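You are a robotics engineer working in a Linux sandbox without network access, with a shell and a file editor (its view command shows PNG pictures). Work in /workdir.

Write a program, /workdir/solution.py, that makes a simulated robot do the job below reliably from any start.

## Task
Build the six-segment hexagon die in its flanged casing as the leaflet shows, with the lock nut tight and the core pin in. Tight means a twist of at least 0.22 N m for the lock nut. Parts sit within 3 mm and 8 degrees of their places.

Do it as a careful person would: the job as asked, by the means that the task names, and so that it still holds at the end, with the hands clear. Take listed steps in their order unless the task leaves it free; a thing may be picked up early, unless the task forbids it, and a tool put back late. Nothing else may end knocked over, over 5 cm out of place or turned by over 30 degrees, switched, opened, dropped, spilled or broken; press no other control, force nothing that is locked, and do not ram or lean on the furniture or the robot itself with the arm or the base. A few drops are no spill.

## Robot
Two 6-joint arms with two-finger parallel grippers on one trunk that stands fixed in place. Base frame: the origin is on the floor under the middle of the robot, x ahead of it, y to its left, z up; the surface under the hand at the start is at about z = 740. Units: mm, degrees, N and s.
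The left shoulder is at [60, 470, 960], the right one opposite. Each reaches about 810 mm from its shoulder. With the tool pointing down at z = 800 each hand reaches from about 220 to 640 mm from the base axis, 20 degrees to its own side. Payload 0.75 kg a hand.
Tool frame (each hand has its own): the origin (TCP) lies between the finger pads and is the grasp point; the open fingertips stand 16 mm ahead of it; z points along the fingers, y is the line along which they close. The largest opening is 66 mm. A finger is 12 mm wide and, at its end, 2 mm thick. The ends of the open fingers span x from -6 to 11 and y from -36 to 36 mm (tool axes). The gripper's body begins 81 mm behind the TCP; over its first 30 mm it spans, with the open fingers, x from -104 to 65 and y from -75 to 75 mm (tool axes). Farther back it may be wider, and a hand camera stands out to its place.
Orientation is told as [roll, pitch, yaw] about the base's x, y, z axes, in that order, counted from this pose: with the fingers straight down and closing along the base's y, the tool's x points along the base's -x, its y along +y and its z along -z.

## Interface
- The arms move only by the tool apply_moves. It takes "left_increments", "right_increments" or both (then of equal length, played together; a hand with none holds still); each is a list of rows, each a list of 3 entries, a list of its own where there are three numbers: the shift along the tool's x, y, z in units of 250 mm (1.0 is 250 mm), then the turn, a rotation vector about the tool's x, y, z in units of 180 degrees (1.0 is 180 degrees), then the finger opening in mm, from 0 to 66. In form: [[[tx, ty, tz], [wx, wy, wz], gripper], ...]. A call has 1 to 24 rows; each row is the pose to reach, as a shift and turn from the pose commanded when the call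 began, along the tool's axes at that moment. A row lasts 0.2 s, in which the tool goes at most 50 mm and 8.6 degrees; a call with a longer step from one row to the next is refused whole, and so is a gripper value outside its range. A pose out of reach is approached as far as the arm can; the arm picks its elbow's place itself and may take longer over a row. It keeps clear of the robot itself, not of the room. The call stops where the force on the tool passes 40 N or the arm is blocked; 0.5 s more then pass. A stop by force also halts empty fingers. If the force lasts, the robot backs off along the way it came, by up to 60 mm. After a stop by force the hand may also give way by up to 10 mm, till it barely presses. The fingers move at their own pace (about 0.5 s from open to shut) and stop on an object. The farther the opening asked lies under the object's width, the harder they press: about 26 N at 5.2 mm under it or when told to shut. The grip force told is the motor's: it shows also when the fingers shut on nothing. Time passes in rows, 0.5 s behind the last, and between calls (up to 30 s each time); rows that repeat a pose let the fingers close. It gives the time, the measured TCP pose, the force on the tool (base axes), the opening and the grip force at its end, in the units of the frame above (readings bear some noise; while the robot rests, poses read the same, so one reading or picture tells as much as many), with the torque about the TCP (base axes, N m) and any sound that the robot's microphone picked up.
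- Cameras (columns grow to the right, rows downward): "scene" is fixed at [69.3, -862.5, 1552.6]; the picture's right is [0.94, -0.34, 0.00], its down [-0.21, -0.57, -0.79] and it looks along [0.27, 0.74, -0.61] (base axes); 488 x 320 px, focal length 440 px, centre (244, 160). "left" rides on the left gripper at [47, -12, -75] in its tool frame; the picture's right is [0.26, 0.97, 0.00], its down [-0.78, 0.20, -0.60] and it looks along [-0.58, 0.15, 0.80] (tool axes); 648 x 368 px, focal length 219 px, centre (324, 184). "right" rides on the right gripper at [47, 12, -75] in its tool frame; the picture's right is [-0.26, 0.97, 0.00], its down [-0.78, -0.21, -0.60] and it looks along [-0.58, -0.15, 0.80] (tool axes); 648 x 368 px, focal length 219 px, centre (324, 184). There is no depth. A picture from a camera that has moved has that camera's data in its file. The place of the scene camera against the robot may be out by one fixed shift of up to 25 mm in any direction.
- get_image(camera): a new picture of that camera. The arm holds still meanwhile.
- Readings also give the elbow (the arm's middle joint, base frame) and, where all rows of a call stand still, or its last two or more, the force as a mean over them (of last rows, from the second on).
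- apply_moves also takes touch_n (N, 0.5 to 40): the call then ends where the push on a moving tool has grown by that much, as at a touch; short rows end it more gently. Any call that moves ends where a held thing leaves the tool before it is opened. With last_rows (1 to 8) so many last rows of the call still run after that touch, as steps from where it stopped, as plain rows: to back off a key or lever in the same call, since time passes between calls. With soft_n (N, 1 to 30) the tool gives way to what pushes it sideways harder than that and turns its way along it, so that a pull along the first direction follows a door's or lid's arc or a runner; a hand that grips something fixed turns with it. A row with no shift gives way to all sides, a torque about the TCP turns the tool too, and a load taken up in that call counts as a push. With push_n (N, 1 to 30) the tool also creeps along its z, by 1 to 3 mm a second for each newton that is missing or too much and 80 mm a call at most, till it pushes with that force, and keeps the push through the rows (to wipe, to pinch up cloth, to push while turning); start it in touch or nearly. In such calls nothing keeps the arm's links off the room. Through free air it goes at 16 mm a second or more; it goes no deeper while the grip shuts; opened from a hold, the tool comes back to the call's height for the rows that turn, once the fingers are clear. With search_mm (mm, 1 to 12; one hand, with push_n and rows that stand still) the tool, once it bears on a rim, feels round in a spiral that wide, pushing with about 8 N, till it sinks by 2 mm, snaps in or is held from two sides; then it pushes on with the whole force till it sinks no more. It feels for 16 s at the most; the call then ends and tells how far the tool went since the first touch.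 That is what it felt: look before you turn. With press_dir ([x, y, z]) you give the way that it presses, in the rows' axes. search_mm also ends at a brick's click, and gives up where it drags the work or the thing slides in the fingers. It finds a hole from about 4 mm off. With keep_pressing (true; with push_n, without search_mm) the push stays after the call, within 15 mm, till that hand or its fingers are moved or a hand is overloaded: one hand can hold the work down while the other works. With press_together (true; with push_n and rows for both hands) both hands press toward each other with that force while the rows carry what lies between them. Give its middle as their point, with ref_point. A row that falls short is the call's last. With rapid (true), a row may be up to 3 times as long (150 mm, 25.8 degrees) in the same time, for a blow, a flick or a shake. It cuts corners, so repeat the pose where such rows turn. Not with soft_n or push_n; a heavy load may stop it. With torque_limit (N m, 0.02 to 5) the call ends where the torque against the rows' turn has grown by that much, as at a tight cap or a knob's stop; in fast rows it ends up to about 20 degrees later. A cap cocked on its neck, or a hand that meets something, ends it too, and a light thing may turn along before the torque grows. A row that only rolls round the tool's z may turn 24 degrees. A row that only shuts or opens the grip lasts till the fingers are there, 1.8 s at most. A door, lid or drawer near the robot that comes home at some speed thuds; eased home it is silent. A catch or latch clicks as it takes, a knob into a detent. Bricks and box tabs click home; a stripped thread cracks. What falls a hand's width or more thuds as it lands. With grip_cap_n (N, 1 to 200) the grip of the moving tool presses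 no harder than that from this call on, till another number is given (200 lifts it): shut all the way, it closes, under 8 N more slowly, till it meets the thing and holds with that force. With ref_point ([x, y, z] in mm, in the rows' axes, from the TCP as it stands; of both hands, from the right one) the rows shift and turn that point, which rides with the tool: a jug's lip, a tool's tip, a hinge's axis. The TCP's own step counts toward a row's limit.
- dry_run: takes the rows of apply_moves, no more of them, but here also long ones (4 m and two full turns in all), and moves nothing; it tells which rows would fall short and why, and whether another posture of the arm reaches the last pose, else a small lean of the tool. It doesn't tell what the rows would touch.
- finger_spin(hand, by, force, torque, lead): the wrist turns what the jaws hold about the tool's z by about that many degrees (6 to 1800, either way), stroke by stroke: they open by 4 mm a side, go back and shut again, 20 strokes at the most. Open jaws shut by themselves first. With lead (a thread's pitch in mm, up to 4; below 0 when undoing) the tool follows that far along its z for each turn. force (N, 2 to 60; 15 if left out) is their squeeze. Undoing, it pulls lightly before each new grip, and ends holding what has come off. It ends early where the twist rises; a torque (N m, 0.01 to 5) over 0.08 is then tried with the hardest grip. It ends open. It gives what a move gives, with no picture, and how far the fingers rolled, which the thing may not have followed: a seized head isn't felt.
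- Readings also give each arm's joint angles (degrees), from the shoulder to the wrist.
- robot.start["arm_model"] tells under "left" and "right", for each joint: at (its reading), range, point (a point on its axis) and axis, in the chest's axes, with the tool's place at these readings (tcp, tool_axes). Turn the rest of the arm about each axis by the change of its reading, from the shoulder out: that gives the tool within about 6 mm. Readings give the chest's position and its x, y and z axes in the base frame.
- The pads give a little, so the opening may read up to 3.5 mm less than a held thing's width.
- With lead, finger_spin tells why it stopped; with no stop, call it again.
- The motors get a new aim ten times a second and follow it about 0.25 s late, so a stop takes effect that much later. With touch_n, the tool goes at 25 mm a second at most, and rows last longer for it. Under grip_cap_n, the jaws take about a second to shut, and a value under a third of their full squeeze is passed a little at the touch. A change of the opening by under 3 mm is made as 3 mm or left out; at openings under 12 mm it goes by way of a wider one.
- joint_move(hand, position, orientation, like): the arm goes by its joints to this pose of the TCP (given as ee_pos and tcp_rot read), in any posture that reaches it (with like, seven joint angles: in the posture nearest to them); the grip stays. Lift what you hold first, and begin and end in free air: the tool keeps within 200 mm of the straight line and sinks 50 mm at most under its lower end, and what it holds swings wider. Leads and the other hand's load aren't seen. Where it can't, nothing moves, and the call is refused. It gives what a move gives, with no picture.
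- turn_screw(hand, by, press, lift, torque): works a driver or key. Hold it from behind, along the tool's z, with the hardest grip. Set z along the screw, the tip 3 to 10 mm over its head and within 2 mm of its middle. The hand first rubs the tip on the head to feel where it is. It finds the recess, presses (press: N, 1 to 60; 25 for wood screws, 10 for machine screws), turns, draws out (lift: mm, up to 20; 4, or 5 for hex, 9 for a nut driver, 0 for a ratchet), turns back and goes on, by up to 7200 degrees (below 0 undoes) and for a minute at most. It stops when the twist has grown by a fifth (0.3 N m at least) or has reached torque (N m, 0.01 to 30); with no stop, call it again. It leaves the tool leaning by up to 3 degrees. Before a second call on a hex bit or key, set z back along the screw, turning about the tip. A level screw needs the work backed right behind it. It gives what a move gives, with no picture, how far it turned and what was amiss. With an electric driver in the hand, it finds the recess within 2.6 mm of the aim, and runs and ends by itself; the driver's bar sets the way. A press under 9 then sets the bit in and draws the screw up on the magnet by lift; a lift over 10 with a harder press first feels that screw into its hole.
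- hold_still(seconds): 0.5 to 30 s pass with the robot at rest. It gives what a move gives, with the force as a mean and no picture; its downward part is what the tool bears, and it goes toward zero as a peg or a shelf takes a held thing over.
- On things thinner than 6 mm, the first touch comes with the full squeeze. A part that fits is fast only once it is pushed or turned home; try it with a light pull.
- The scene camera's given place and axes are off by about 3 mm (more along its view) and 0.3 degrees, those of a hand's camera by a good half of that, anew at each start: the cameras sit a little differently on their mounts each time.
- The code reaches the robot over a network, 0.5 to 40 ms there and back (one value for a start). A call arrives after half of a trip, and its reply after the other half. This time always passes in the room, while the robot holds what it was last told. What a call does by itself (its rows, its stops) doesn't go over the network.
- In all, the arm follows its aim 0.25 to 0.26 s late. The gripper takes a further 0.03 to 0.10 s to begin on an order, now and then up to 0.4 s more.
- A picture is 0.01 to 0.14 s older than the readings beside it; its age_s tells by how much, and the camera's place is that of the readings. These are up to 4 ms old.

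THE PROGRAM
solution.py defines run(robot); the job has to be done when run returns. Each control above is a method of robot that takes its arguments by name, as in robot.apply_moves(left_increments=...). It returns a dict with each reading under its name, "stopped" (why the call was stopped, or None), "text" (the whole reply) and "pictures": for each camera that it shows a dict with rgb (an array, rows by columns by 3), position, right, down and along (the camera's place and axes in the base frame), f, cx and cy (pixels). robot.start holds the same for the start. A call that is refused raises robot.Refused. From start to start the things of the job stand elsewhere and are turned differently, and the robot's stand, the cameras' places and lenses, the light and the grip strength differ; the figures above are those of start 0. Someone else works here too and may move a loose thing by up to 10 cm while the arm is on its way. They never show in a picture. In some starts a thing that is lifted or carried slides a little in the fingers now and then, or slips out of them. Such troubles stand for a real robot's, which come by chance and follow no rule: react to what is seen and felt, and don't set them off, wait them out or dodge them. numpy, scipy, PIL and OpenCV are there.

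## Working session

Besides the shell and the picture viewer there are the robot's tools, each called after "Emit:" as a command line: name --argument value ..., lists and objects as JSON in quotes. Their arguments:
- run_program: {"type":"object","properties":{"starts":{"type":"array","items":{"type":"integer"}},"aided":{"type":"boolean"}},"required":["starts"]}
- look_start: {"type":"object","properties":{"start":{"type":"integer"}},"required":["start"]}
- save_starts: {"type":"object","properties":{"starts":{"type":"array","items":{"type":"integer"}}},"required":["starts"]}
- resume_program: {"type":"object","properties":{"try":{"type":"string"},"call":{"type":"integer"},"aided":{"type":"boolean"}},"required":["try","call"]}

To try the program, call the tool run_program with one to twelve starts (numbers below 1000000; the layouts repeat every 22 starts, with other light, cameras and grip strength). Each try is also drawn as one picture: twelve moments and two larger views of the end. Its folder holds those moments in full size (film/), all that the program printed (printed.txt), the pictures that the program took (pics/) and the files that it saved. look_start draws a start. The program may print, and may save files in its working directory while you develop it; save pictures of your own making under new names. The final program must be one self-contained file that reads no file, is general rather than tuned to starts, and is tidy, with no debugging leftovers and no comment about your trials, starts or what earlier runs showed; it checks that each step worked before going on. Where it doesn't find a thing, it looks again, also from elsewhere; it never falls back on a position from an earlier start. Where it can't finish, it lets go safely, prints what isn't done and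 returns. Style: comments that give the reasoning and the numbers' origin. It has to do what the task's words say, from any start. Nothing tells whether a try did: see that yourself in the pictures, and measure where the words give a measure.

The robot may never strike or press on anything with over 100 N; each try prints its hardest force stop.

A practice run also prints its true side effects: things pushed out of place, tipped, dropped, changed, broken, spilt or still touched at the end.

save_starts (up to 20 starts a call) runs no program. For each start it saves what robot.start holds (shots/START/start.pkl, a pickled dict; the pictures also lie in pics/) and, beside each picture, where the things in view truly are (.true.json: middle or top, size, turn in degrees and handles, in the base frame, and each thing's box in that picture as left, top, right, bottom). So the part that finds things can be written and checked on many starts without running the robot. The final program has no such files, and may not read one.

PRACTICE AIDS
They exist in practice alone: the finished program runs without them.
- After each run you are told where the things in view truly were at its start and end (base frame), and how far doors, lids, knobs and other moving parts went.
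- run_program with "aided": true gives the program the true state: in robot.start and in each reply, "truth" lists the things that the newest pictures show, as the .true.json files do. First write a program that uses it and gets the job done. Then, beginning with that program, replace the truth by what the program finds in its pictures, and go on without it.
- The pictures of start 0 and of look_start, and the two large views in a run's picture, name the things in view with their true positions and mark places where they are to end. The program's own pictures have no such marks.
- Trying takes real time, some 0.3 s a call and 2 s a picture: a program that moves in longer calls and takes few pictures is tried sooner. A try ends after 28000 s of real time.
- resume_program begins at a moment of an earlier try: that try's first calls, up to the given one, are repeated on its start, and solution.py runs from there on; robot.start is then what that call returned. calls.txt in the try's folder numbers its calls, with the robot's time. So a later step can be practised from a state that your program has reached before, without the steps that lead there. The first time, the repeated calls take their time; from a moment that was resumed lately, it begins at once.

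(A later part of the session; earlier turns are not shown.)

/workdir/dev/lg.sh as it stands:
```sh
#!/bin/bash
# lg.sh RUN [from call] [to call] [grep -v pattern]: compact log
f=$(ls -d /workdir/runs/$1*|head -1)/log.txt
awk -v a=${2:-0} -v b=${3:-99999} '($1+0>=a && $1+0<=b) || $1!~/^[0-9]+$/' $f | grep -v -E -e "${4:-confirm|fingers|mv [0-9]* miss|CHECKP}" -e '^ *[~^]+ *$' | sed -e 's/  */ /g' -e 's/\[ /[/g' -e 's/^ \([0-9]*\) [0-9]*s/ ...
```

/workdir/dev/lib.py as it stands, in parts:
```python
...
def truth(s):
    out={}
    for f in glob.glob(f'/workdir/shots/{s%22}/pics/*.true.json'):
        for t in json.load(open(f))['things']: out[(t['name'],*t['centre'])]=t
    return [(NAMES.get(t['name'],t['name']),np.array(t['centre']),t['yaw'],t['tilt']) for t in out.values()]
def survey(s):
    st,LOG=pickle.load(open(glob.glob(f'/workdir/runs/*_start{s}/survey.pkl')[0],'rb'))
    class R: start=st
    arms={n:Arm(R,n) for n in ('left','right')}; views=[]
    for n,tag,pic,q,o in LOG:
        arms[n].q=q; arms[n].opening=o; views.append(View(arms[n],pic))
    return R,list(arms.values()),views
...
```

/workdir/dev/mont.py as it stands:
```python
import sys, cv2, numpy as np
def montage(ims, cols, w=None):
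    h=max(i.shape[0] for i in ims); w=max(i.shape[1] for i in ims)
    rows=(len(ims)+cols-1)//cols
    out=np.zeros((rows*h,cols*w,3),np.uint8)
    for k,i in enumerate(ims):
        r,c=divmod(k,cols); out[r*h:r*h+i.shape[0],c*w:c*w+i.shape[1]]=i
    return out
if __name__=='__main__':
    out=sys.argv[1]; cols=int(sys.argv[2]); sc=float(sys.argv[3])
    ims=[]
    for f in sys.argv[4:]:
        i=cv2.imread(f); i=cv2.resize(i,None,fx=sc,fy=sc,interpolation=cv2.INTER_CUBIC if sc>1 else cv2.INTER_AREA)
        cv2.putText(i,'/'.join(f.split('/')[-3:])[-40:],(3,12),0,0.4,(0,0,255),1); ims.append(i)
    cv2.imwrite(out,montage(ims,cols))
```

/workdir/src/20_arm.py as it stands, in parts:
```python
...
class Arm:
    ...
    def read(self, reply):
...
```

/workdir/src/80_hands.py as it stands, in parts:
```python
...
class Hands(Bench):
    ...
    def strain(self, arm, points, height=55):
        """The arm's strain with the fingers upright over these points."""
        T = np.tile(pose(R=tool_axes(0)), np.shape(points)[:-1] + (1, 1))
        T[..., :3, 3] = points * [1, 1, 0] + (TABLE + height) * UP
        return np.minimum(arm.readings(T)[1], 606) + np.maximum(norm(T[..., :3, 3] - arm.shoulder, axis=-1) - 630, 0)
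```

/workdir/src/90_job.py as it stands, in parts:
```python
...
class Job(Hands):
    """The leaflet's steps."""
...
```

View /workdir/v/a.png

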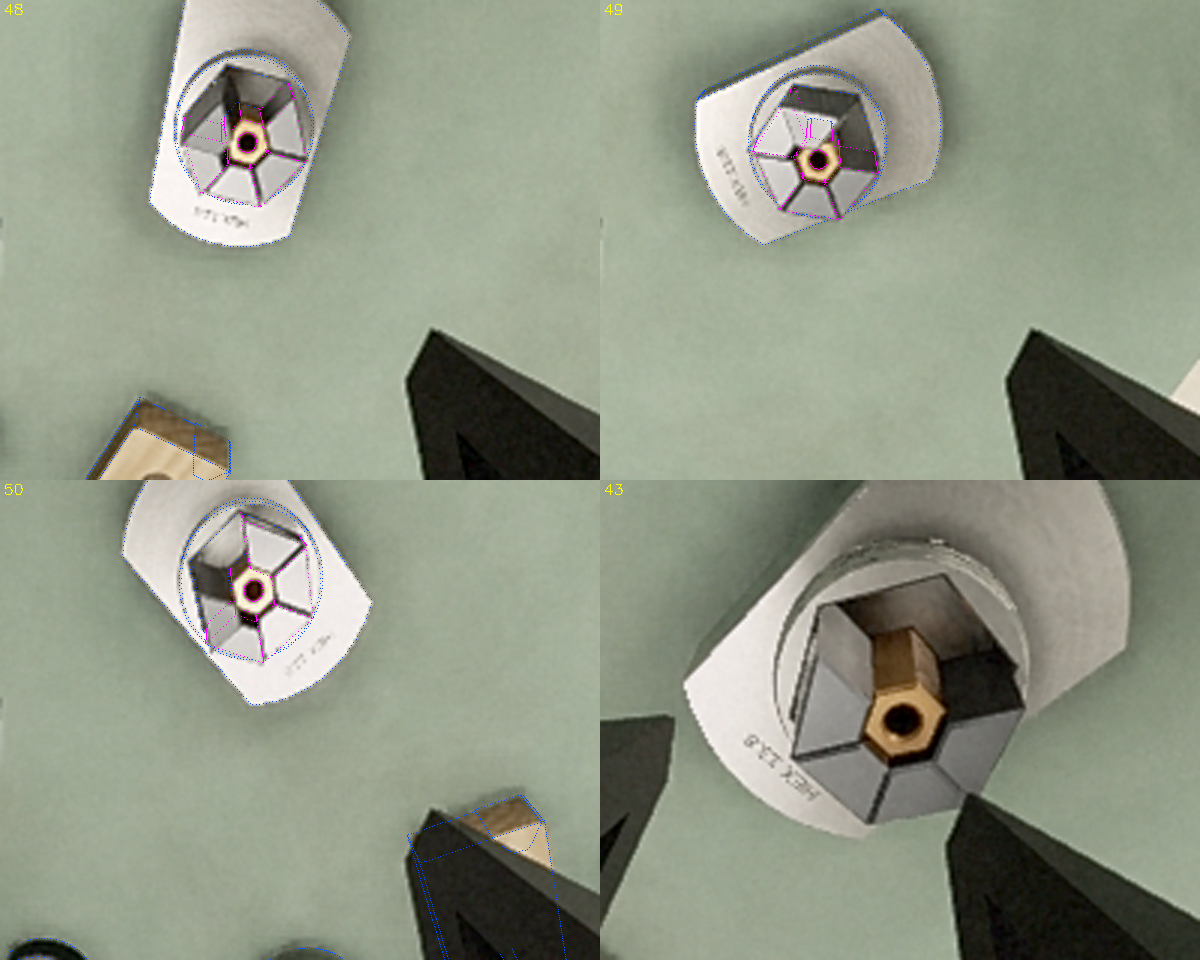

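```bash
cd /workdir && W=170 dev/lg.sh 020_start6 228 258 "confirm|CHECKP|truth" | sed 's/ [a-z]* 0.00 d0.[0-9]//g'; W=170 dev/lg.sh 020_start6 307 323 "confirm|CHECKP|truth"| sed 's/ [a-z]* 0.00 d0.[0-9]//g'
```

```text
228 adj v47 tool [-0.1 0.2 -0.0 0.1 0.0 -0.0] seg 0.71 d0.4 seg 0.74 d0.0 seg 0.80 d0.5 cas 0.85 d0.0 eje 0.86 d0.3
228 > build segment
228 > pick left segment@[446.1 28.2 753.9] grip(lean 10 w 12)
231 fingers 28 -> 28.1 0.1
232 adj v48 tool [-0.0 0.4 0.1 0.0 0.0 -0.0] seg 0.84 d0.1 seg 0.73 d0.2 seg 0.53 d0.0 seg 0.52 d0.0 cas 0.70 d0.1 eje 0.75 d0.1
233 mv 16 miss [0.4 -1.2 1.8 -0.3 -0.3 -0.1] F [-0.3 0.6 -0.4]
234 adj v49 tool [-0.2 0.1 -0.1 0.0 0.0 -0.0] seg 0.77 d0.1 seg 0.78 d0.1 seg 0.54 d0.0 cas 0.64 d0.0 eje 0.70 d0.0
235 mv 5 miss [0.7 -0.7 1.4 -0.3 -0.2 -0.2] F [-1.8 2.8 -1.0]
236 mv 13 c miss [-0.5 1.2 -2.0 -0.0 -0.0 0.1] F [-0.9 1.5 -0.6]
237 mv 2 miss [-0.6 1.0 -1.0 0.4 0.1 -0.2] F [0.6 -0.9 -1.3]
238 mv 2 miss [-0.8 -0.6 -0.7 -0.1 0.1 0.2] F [-1.6 1.7 0.1]
239 mv 1 miss [0.2 -1.2 0.4 -0.1 -0.1 -0.2] F [-2.4 2.3 -0.3]
240 mv 1 miss [-2.4 2.0 -1.9 0.2 0.3 0.1] F [1.6 -2.0 -0.6]
241 fingers 28 -> 28.1 0.1
242 mv 37 c miss [-0.9 -0.9 -1.4 -0.0 -0.0 -0.1] F [0.2 -0.7 0.1]
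242 TROUBLE the fingers did not get round the segment
242 TROUBLE the fingers did not get round the segment
242 > build segment
242 > pick left segment@[446.1 28.3 753.9] grip(lean 10 w 12)
245 fingers 28 -> 28.1 0.0
246 adj v50 tool [-0.0 0.2 -0.0 0.1 -0.0 -0.0] seg 0.84 d0.1 seg 0.60 d0.4 seg 0.65 d0.1 seg 0.53 d0.0 cas 0.69 d0.0 eje 0.78 d0.1
247 mv 21 miss [1.5 -0.7 -1.3 0.1 -0.0 -0.1] F [-0.5 2.5 -0.3]
248 adj v51 tool [-0.1 0.3 -0.3 0.0 0.1 -0.1] seg 0.83 d0.0 seg 0.79 d0.3 seg 0.57 d0.0 cas 0.64 d0.0 eje 0.73 d0.0
249 mv 8 miss [0.1 -1.1 2.2 -0.3 -0.1 0.2] F [0.1 0.5 0.5]
250 mv 2 miss [-0.2 0.8 0.4 0.3 0.1 -0.2] F [0.4 -0.6 -1.0]
251 mv 14 c miss [-0.5 0.9 -0.7 0.0 0.2 -0.1] F [3.2 -2.9 -0.5]
252 mv 1 miss [-1.0 1.4 -0.5 0.3 0.2 0.1] F [1.8 -2.4 0.4]
253 mv 2 miss [-1.1 0.5 -0.8 0.1 0.2 -0.0] F [0.1 -0.6 0.7]
254 mv 1 miss [-0.1 -0.2 -0.6 -0.2 -0.1 0.1] F [-0.3 -0.1 0.8]
255 fingers 0 -> 10.7 33.4
256 SLIP at (array([448.5, 28.0, 779.9]), 'segment') [441.9, 29.4, 804.3] [255.4, -425.0, 997.0]
256 !! apply_moves left joints allow a turn about the tool's z of: [220.0, -120.0] | stopped in row 6 (left hand): the held thing left the tool; the commanded pose is now
257 TROUBLE the left arm's move ended early (stopped in row 6 (left hand): the held thing left the tool; the commanded pose is now the measured one)
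257 TROUBLE the left arm's move ended early (stopped in row 6 (left hand): the held thing left the tool; the commanded pose is now the measured one)
257 > free_hand left
257 > forget segment@[444.1 29.9 779.4]
258 fingers 16 -> 16.0 0.1
307 adj v62 tool [-0.0 0.0 -0.2 0.0 -0.1 -0.0] seg 0.73 d0.8 seg 0.79 d0.7 seg 0.82 d0.2 cas 0.71 d7.5 eje 0.75 d0.2
307 > build segment
307 > shift (segment@[425.5 41.8 746.2],segment@[603.3 5.7 753.9],segment@[331.1 -166.5 754.0])
307 > pick left segment@[425.5 41.8 746.2] grip(lean 90 w 27)
311 fingers 43 -> 42.1 0.2
312 adj v63 tool [0.2 -0.2 0.3 -0.1 -0.1 0.0] rin 0.80 d0.0 cas 0.67 d0.6 seg 0.87 d0.3
313 mv 18 miss [0.8 -1.4 1.6 -0.3 -0.1 -0.1] F [-3.2 3.8 -0.1]
314 adj v64 tool [0.2 -0.0 0.1 -0.1 -0.1 0.0] rin 0.80 d0.0 cas 0.85 d0.2 seg 0.58 d0.3
315 mv 5 miss [-0.5 1.5 0.8 0.1 0.2 0.1] F [2.2 -1.9 -0.7]
316 mv 2 miss [0.2 0.4 3.0 0.0 0.1 0.2] F [4.2 -4.6 -1.9]
317 mv 11 c miss [1.0 -1.5 1.2 -0.4 -0.2 0.1] F [-0.7 2.4 -0.5]
318 mv 2 miss [-0.1 0.1 -0.6 -0.1 0.1 0.0] F [0.3 0.5 -0.4]
319 fingers 0 -> 27.0 32.3
320 mv 27 miss [0.2 -0.8 2.4 -0.1 0.2 -0.1] F [3.4 -3.9 -1.5]
320 > set_down left [337.2 83.2 749.0] y-83
321 SLIP at (array([423.2, 39.1, 785.0]), 'segment') [418.4, 37.4, 828.1] [255.4, -425.0, 997.0]
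321 !! apply_moves left joints allow a turn about the tool's z of: [100.0, -240.0] | stopped in row 6 (left hand): the held thing left the tool; the commanded pose is now
322 TROUBLE the left arm's move ended early (stopped in row 6 (left hand): the held thing left the tool; the commanded pose is now the measured one)
322 TROUBLE the left arm's move ended early (stopped in row 6 (left hand): the held thing left the tool; the commanded pose is now the measured one)
322 TROUBLE the left arm's move ended early (stopped in row 6 (left hand): the held thing left the tool; the commanded pose is now the measured one)
322 > free_hand left
322 > forget segment@[427.5 41.9 815.5]
323 fingers 16 -> 16.0 0.1
```

```bash
cd /workdir && grep -c SLIP runs/020_start1[78]/log.txt; for s in 17 18; do echo == $s; grep -E "> (shift|pick|screw|place_casing|free_hand)|SLIP|< press" runs/020_start$s/log.txt | sed -e 's/  */ /g' -e 's/\[ /[/g' -e 's/^ *\([0-9]*\) [0-9]*s/\1/' -e 's/\.[0-9]\([] ]\)/\1/g' -e 's/segment/seg/g' -e 's/ w [0-9]*//' -e 's/shift.*/shift/' | cut -c1-75 | head -42 | paste -sd'|' ; done; n=$(grep -m1 "> screw" runs/020_start17/log.txt | awk '{print $1}'); W=150 dev/lg.sh 020_start17 $((n-6)) $((n+75)) "confirm|CHECKP|truth|mv |fingers|held" | sed 's/ [a-z]* 0.00 d0.[0-9]//g; s/tool \[[^]]*\]//' | head -50
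```

```text
runs/020_start17/log.txt:0
runs/020_start18/log.txt:0
== 17
58 > place_casing|73 > shift|73 > pick right ejector@[619 -130 759] grip(lean 25)|99 > pick left ejector@[315 -18 759] grip(lean 0)|130 > pick left seg@[418 257 754] grip(lean 0)|156 < press -0.27 |158 > pick left seg@[443 326 754] grip(lean 0)|186 < press -0.30 |188 > pick left seg@[459 94 754] grip(lean 0)|214 < press -0.20 |216 > pick left seg@[352 20 754] grip(lean 0)|244 < press -0.24 |246 > shift|246 > pick right seg@[526 -117 754] grip(lean 10)|272 > pick left seg@[348 6 754] grip(lean 0)|302 < press -0.12 |304 > shift|304 > pick right seg@[352 -80 754] grip(lean 0)|331 > pick left seg@[347 3 754] grip(lean 0)|361 < press -0.45 |363 > pick left ring@[363 87 748] grip(lean 0)|391 > shift|391 > pick left nut@[527 48 755] grip(lean 20)|411 > pick left nut@[467 111 755] grip(lean 0)|440 > screw|461 > screw|500 > screw|565 > pick left pin@[450 -109 779] grip(lean 40)|801 > free_hand left|803 > free_hand left|805 > free_hand left|807 > free_hand left|809 > free_hand left
== 18
66 > pick left ejector@[563 119 759] grip(lean 15)|93 > pick left seg@[327 179 754] grip(lean 0)|122 < press 0.50 |124 > pick left seg@[447 182 753] grip(lean 0)|151 < press 0.58 |153 > pick left seg@[379 56 754] grip(lean 0)|178 < press 0.13 |180 > pick left seg@[276 -26 754] grip(lean 0)|206 < press 0.88 |208 > pick left seg@[362 100 754] grip(lean 0)|236 < press -0.55 |238 > pick left seg@[334 -37 754] grip(lean 0)|266 < press 0.54 |268 > shift|268 > pick left ring@[568 44 747] grip(lean 30)|289 > pick left ring@[480 123 748] grip(lean 0)|334 > shift|334 > pick left nut@[439 -10 755] grip(lean 15)|354 > pick left nut@[408 50 755] grip(lean 0)|383 > free_hand left|394 > pick left nut@[457 195 755] grip(lean 0)|425 > free_hand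 left|436 > pick left nut@[458 194 755] grip(lean 0)|465 > free_hand left|476 > pick left nut@[458 194 755] grip(lean 0)|504 > free_hand left|515 > pick left nut@[457 194 755] grip(lean 0)|546 > free_hand left|557 > pick left nut@[456 194 755] grip(lean 0)|585 > free_hand left|596 > pick left nut@[457 193 755] grip(lean 0)|627 > free_hand left|638 > pick left nut@[458 194 755] grip(lean 0)|663 > free_hand left|674 > pick left nut@[455 195 755] grip(lean 0)|702 > free_hand left|713 > pick left nut@[456 196 755] grip(lean 0)|741 > free_hand left|752 > pick left nut@[456 197 755] grip(lean 0)|780 > free_hand left|792 > pick left nut@[457 195 755] grip(lean 0)|821 > free_hand left
434 > sink left [544.6 219.0 813.7] y107 0.00
435 < sink True [1.0 -0.4 2.6 -0.2 -0.4 -0.1]
435 > sink left [544.6 219.0 802.7] y107 0.00
436 < sink True [0.4 -0.1 0.6 -0.1 -0.0 0.2]
436 > let_go left [0.0 0.0 32.0] y-0 12
440 adj v82  seg 0.62 d0.1 seg 0.69 d0.4 seg 0.72 d0.5 nut 0.73 d0.5 seg 0.70 d0.6 eje 0.77 d0.3 seg 0.69 d0.2 seg 
440 > screw
441 > grip_nut left nut@[544.4 220.0 787.1] -114
446 adj v83  seg 0.32 d0.9 seg 0.15 d0.8 seg 0.36 d0.2 nut 0.17 d7.4 seg 0.24 d0.4 eje 0.33 d0.5 seg 0.17 d0.5 seg 0.
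446 > forget casing@[537.8 223.9 757.1]
446 TROUBLE the casing is not where it was
446 TROUBLE the casing is not where it was
446 > seek casing [537.8 223.9 740.0]
455 > find_casing (v84,v85,v86) [397.8 83.9] [677.8 363.9]
461 adj v88  seg 0.70 d0.3 seg 0.70 d0.3 seg 0.73 d0.6 nut 0.63 d3.7 seg 0.69 d0.3 eje 0.87 d0.6 seg 0.73 d0.6 seg 0.67
461 < find_casing True 
461 > screw
462 > grip_nut left nut@[544.7 219.8 783.6] -114
465 adj v89  seg 0.61 d0.5 seg 0.74 d0.3 seg 0.43 d0.7 nut 0.74 d0.4 seg 0.59 d0.0 eje 0.72 d0.2 seg 0.53 d0.7 seg 0
471 roll 228 {'push_n': 6, 'torque_limit': 0.15} -> 0.12 F [-6.9 3.2 7.2] z 59.6 q 114
474 adj v90  seg 0.52 d0.3 seg 0.40 d0.6 seg 0.32 d0.7 nut 0.32 d2.4 seg 0.26 d0.5 eje 0.37 d1.0 seg 0.26 d0.0 seg 0.2
474 nut at 28.9 [(546, 220, 785, 30, 0)] [(546, 220, 757, -164, 0)]
474 > grip_nut left nut@[546.5 217.7 783.9] -114
482 roll 228 {'push_n': 6, 'torque_limit': 0.15} -> 0.08 F [0.9 0.4 10.0] z 56.8 q 113
485 adj v91  seg 0.23 d0.2 seg 0.30 d0.7 seg 0.12 d0.4 nut 0.16 d2.7 seg 0.16 d0.5 eje 0.48 d0.3 seg 0.16 d0.5 seg 0.
485 > forget casing@[555.4 210.3 757.0]
485 TROUBLE the casing is not where it was
485 > seek casing [555.4 210.3 740.0]
495 > find_casing (v92,v93,v94) [415.4 70.3] [695.4 350.3]
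500 adj v96  seg 0.73 d0.6 seg 0.76 d0.6 seg 0.75 d0.7 nut 0.61 d2.3 seg 0.79 d0.7 eje 0.86 d0.4 seg 0.76 d0.7 seg 0.51
500 < find_casing True 
500 > screw
501 > grip_nut left nut@[551.8 216.8 782.5] -114
504 adj v97  seg 0.63 d0.6 seg 0.72 d0.6 seg 0.69 d0.5 nut 0.77 d2.8 seg 0.64 d0.4 eje 0.80 d0.1 seg 0.62 d0.5 seg 0
512 roll 228 {'push_n': 6, 'torque_limit': 0.15} -> 0.04 F [-3.6 1.8 8.2] z 56.9 q 113
515 adj v98  seg 0.58 d0.2 seg 0.58 d0.9 seg 0.66 d0.3 nut 0.66 d3.0 seg 0.53 d0.6 eje 0.12 d1.0 seg 0.61 d0.0 seg 0.61
515 nut at 28.8 [(554, 217, 783, -63, 0)] [(554, 217, 757, -172, 0)]
515 > grip_nut left nut@[554.1 215.9 783.8] -114
```

```bash
cd /workdir && W=200 dev/lg.sh 020_start18 362 375 "confirm|CHECKP|truth|fingers" | sed 's/ [a-z]* 0.00 d0.[0-9]//g; s/tool \[[^]]*\]//' | head -20; W=150 dev/lg.sh 020_start17 515 600 "confirm|CHECKP|truth|mv |fingers|held" | sed 's/ [a-z]* 0.00 d0.[0-9]//g; s/tool \[[^]]*\]//; s/seg 0... d[0-9.]* //g' | head -40
```

```text
362 mv 15 c miss [0.4 -0.7 0.9 -0.2 -0.1 0.2] F [-1.5 2.9 0.6]
364 mv 29 miss [1.5 -2.5 7.1 -0.8 -0.5 -0.1] F [-0.6 0.9 -2.0]
364 > insert left [-0.0 0.0 32.0] y-0 50.00 50.00 0
368 adj v77  rin 0.04 d0.2 nut* 0.52 d0.9 seg 0.17 d0.3 seg 0.01 d0.0 seg 0.13 d0.2 eje 0.09 d0.6 seg 0.12 d0.0 seg 0.26 d0.2 cas 0.09 d8.6
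368 held [-3.6 0.3 17.1 0.5 1.3 90.0] open 57.6
368 > forget casing@[393.8 253.9 757.0]
368 TROUBLE the casing is not where it was
368 TROUBLE the casing is not where it was
368 > seek casing [393.8 253.9 740.0]
515 adj v98  nut 0.66 d3.0 eje 0.12 d1.0 seg 0.61
515 nut at 28.8 [(554, 217, 783, -63, 0)] [(554, 217, 757, -172, 0)]
515 > grip_nut left nut@[554.1 215.9 783.8] -114
523 roll 228 {'push_n': 6, 'torque_limit': 0.15} -> 0.07 F [-5.5 2.6 10.4] z 56.4 q 113
526 adj v99  nut 0.31 d1.8 eje 0.38 d1.0 seg 0.1
526 nut at 26.8 [(555, 216, 782, 70, 0)] [(555, 216, 757, -173, 0)]
526 > grip_nut left nut@[555.8 214.5 781.8] -114
534 !! apply_moves left joints allow a turn about the tool's z of: [90.0, -250.0] | stopped in row 22 (left hand): the torque grew by the amount asked
534 roll 228 {'push_n': 6, 'torque_limit': 0.15} -> None F [-0.2 -0.3 1.7] z 57.4 q 82
537 adj v100  nut 0.66 d1.1 eje 0.71 d0.2 seg
537 nut at 26.2 [(557, 211, 781, -125, 0)] [(557, 211, 757, 173, 0)]
537 > tighten left nut@[556.8 210.7 781.2] 0.06
540 adj v101  nut 0.66 d1.1 eje 0.69 d0.3 seg 
540 nut at 25.8 [(557, 211, 781, -125, 0)] [(557, 211, 757, 173, 0)]
540 > grip_nut left nut@[556.7 210.6 780.8] -60
545 roll 16 {'push_n': 6} -> 0.31 F [-5.1 1.8 6.2] z 54.7 q -45
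546 roll 8 {'push_n': 7} -> 0.39 F [-0.9 -0.4 9.0] z 54.1 q -37
549 adj v102  nut 0.12 d2.7 eje 0.23 d0.4 seg 
549 > forget casing@[559.4 217.1 757.0]
549 TROUBLE the casing is not where it was
549 TROUBLE the casing is not where it was
549 > seek casing [559.4 217.1 740.0]
559 > find_casing (v103,v104,v105) [419.4 77.1] [699.4 357.1]
565 adj v107  nut 0.65 d1.5 eje 0.90 d0.2 seg 0
565 < find_casing True 
565 > build pin
565 > pick left pin@[450.0 -109.4 779.0] grip(lean 40 w 12)
569 adj v108  pin 0.76 d0.1 blo 0.59 d0.0
571 adj v109  pin 0.70 d0.5 blo 0.55 d0.0
579 > insert left [0.0 -0.0 8.0] y-160 56 46 56
583 adj v110  nut 0.14 d4.1 eje 0.31 d0.5 seg
583 > forget casing@[552.5 212.3 757.0]
583 TROUBLE the casing is not where it was
583 TROUBLE the casing is not where it was
583 > seek casing [552.5 212.3 740.0]
591 > find_casing (v111,v112,v113) [412.5 72.3] [692.5 352.3]
597 adj v115  nut 0.34 d1.2 eje 0.33 d0.4 seg 0
```

```bash
cd /workdir && python3 dev/ov.py 020_start18 2 170,0,420,200 77 77p && cp v/a.png v/b.png && python3 dev/ov.py 020_start17 2 170,0,420,200 91 102 110 91p 102p 110p && python3 -c "
import cv2,numpy as np
a=cv2.imread('v/a.png');b=cv2.imread('v/b.png'); b=np.pad(b,((0,0),(0,a.shape[1]-b.shape[1]),(0,0))); cv2.imwrite('v/a.png',np.r_[b,a])"; W=200 dev/lg.sh 020_start17 600 660 "confirm|CHECKP|fingers|seek|find_c" | sed 's/ [a-z]* 0.00 d0.[0-9]//g; s/tool \[[^]]*\]//; s/seg 0... d[0-9.]* //g; s/seg z776 t0\[[^]]*\]//g' | head -24
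```

```text
603 adj v117  nut 0.16 d0.4 eje 0.29 d0.1 cas 0.17 d1.7 pin* 0.77 d
603 held [38.2 -0.1 46.4 0.2 38.7 -0.1] open 10.4
603 truth    nut z781 t0[0.6 0.1 -4.7]  eje z767 t0[0.7 -0.3 -0.0]  seg z77
603 held [38.2 -0.1 46.4 0.2 38.7 -0.1] open 10.4
603 truth    nut z781 t0[0.6 0.1 -4.7]  eje z767 t0[0.7 -0.3 -0.0]  seg z77
603 > survey 0
656 < survey (v118,v119,v120) 
```

View /workdir/v/a.png

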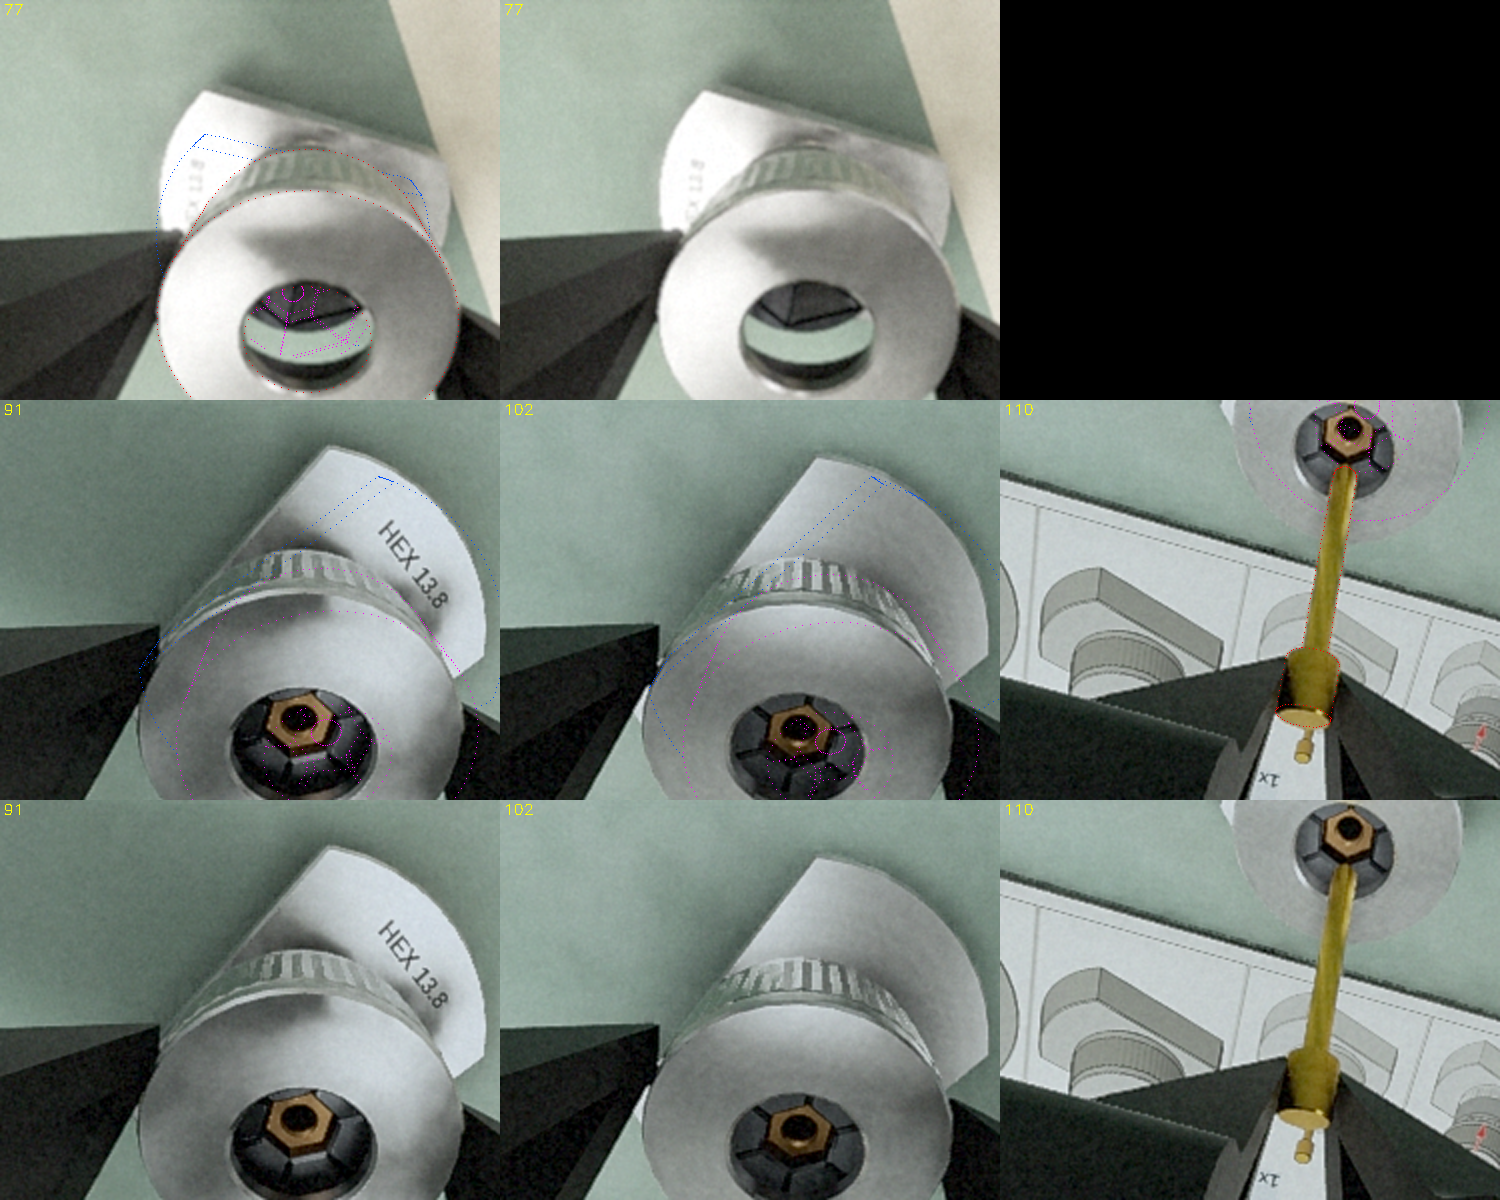

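```bash
cd /workdir && python3 dev/ov.py 020_start11 2.5 220,40,420,200 54 55 56 54p 55p 56p; W=200 dev/lg.sh 020_start11 448 454 "confirm|CHECKP|fingers|truth" | cut -c1-130; nproc; python3 -c "import threadpoolctl" ; python3 -c "import numpy; numpy.show_config()" | grep -i -A3 '"blas"' | head -8; env | grep -i thread
```

```text
448 mv 14 c miss [0.6 -0.2 1.4 0.1 0.1 0.3] F [0.8 -1.7 -0.9]
448 TROUBLE the segment does not go in
448 TROUBLE the segment does not go in
448 > free_hand left
449 mv 9 c miss [0.7 -1.1 1.7 -0.2 0.0 0.1] F [0.1 -0.7 -1.1]
450 > set_down left [312.0 4.0 740.0] y-140
453 adj v85 tool [-0.5 -1.6 -3.4 -0.1 -0.2 0.0] seg 0.00 d0.2 eje 0.21 d0.4 seg 0.14 d0.2 cas 0.47 d2.4 seg 0.00 d0.2 seg* 0.57 d2
453 held [12.4 0.2 18.8 -25.8 26.6 -87.6] open 10.8
453 TROUBLE out of the left arm's reach
453 TROUBLE out of the left arm's reach
453 > free_hand left
454 mv 0 c miss [0.1 -0.0 -0.1 -0.1 0.1 -0.0] F [0.1 -1.1 -1.4]
2
    "blas": {
      "name": "scipy-openblas",
      "found": true,
      "version": "0.3.30",Traceback (most recent call last):
  File "<string>", line 1, in <module>
    import threadpoolctl
ModuleNotFoundError: No module named 'threadpoolctl'
numpy/__config__.py:155: UserWarning: Install `pyyaml` for better output
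  warnings.warn("Install `pyyaml` for better output", stacklevel=1)
```

View /workdir/v/a.png

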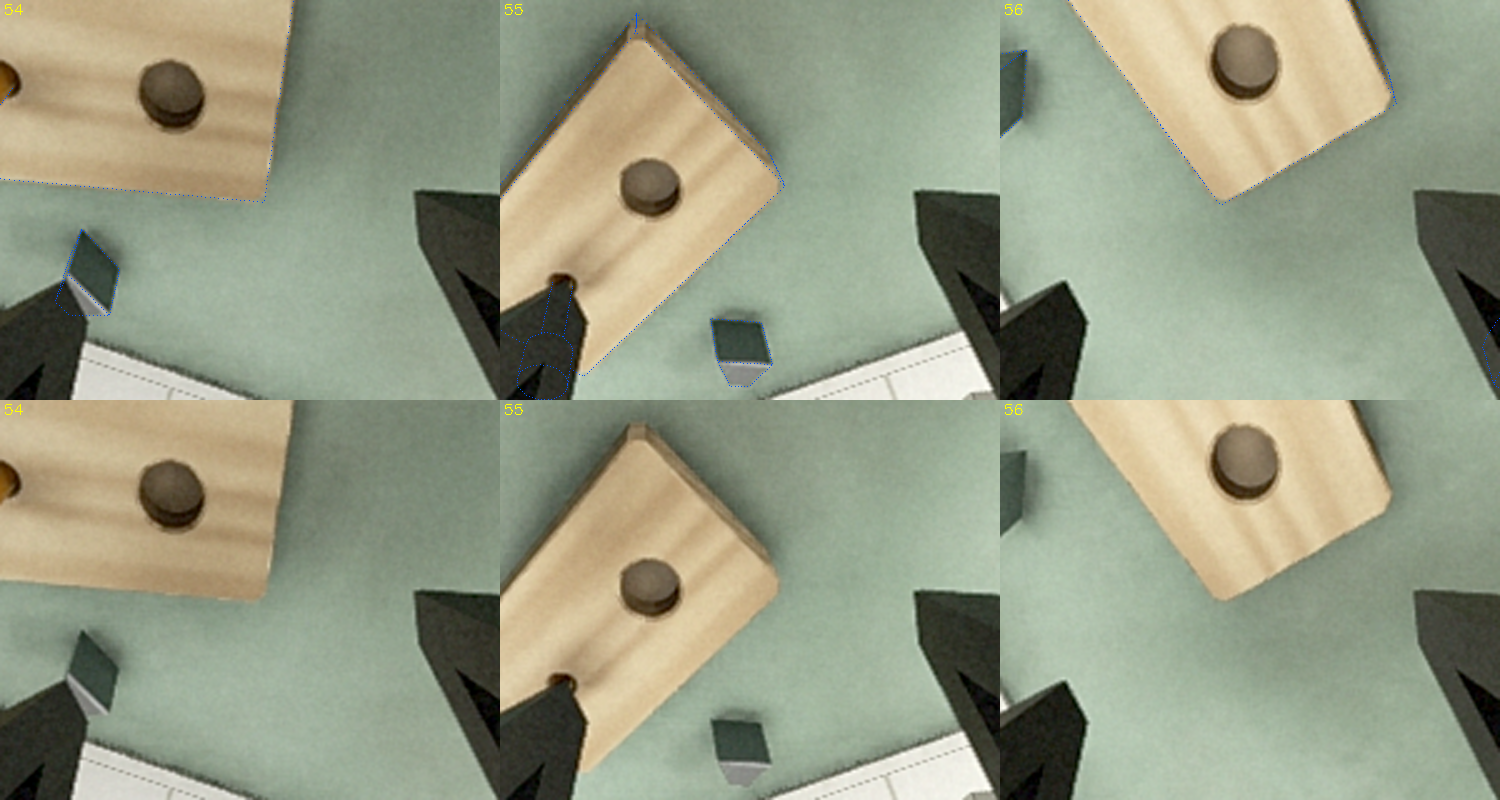

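```bash
cd /workdir && cat > /tmp/a.py <<'EOF'
exec(open('/workdir/dev/lib.py').read())
R,arms,views=survey(1); job=Job(R)
out=[]
for s in range(22):
    c=[t for t in truth(s) if t[0]=='casing']
    if c: out.append('%d:(%d,%d) %d/%d'%(s,*c[0][1][:2],*[job.strain(a,c[0][1],70) for a in job.arms]))
print(' '.join(out))
EOF
python3 /tmp/a.py; cat dev/an12.py
```

```text
0:(333,-122) 644/445 1:(300,-90) 606/452 2:(509,43) 613/674 3:(466,270) 455/833 4:(412,99) 513/661 5:(496,108) 568/715 6:(518,20) 635/663 7:(455,-133) 712/521 8:(513,59) 606/688 9:(323,59) 490/592 10:(447,75) 555/661 11:(394,50) 538/611 12:(476,84) 569/684 13:(376,-107) 650/483 14:(392,-17) 591/563 15:(521,161) 557/771 16:(429,288) 414/832 17:(571,202) 579/833 18:(382,262) 386/789 19:(414,-105) 667/510 20:(308,-172) 680/390 21:(316,-193) 702/380
# offline: play the whole plan for each layout with nominal arms
exec(open('/workdir/dev/lib.py').read())
class Done(Exception): pass
def sim(s, mod=None):
    st=pickle.load(open(f'/workdir/shots/{s}/start.pkl','rb'))
    class R: start=st
    job=Job(R); tr=truth(s); out=[]
    seen=set()
    for k,c,yaw,tilt in tr:
        if k in SHAPES and not (k=='nut' and c[1]>330) :
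            if k=='nut' and 'nut' in seen: continue
            seen.add(k)
            T=standing(c[0],c[1],yaw)
            if k=='pin': T=raised(T,6)
            if k=='ejector' and tilt: T=T@LYING[k][0]
            job.scene.add(Thing(k,T))
    if not job.scene.of_kind('block'):
        T=job.scene.of_kind('pin')[0].local; job.scene.add(Thing('block',raised(T,-6)@pose([-21,0,0])))
    for k in WANTED: WANTED[k]=len(job.scene.of_kind(k))
    ys=np.array([t.middle()[1] for t in job.scene.things]); y0=np.median(ys)
    job.mat=ConvexHull(np.array([[215,y0-330],[215,y0+330],[680,y0-330],[680,y0+330]])).equations; job.leaflet=standing(690,y0,0)
    def pick(arm,thing,grip): job.cur=(arm,thing,grip); job.busy={arm}; T=thing.pose()@grip.tool; out.append('%s:%s%d'%(arm.name[0],thing.kind[:3],np.degrees(np.arccos(-T[2,2]))+.5))
    def sd(arm,place): job.scene.put(job.cur[1],resting(job.cur[1].kind,place)); out[-1]+='>(%d,%d%s)'%(*place[:2,3],' L%d'%np.degrees(np.arccos(np.clip(place[2,0],-1,1))) if lies(place) else '')
    def ins(arm,seat,*a,**k): t=job.cur[1]; t.seat=seat; job.scene.put(t,seat,job.casing); raise Done
    def grasp(arm,thing,grip): raise Done
    def screw(): job.twist=1
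    job.pick=pick; job.set_down=sd; job.insert=ins; job.screw=screw; job.grasp=grasp
    plan=job.plan
    def plan2(thing,places,b):
        r=plan(thing,places,b)
        if thing.kind=='casing' and r: out.append('%s:SLIDE%d>(%d,%d)'%(r[1].name[0],np.degrees(np.arccos(-r[2].tool[2,2]))+.5,*r[3][:2,3])); job.scene.put(thing,r[3])
        return r
    job.plan=plan2
    if mod: mod(job)
    t=time.time()
    for i in range(30):
        if not job.to_do(): break
        try: job.step()
        except Done: pass
        except Trouble as e: out.append('TROUBLE '+str(e)); break
    print(s,len(out),'%.0fs'%(time.time()-t),' '.join(out))
if __name__=='__main__':
    for s in map(int,sys.argv[1:]): sim(s)
```

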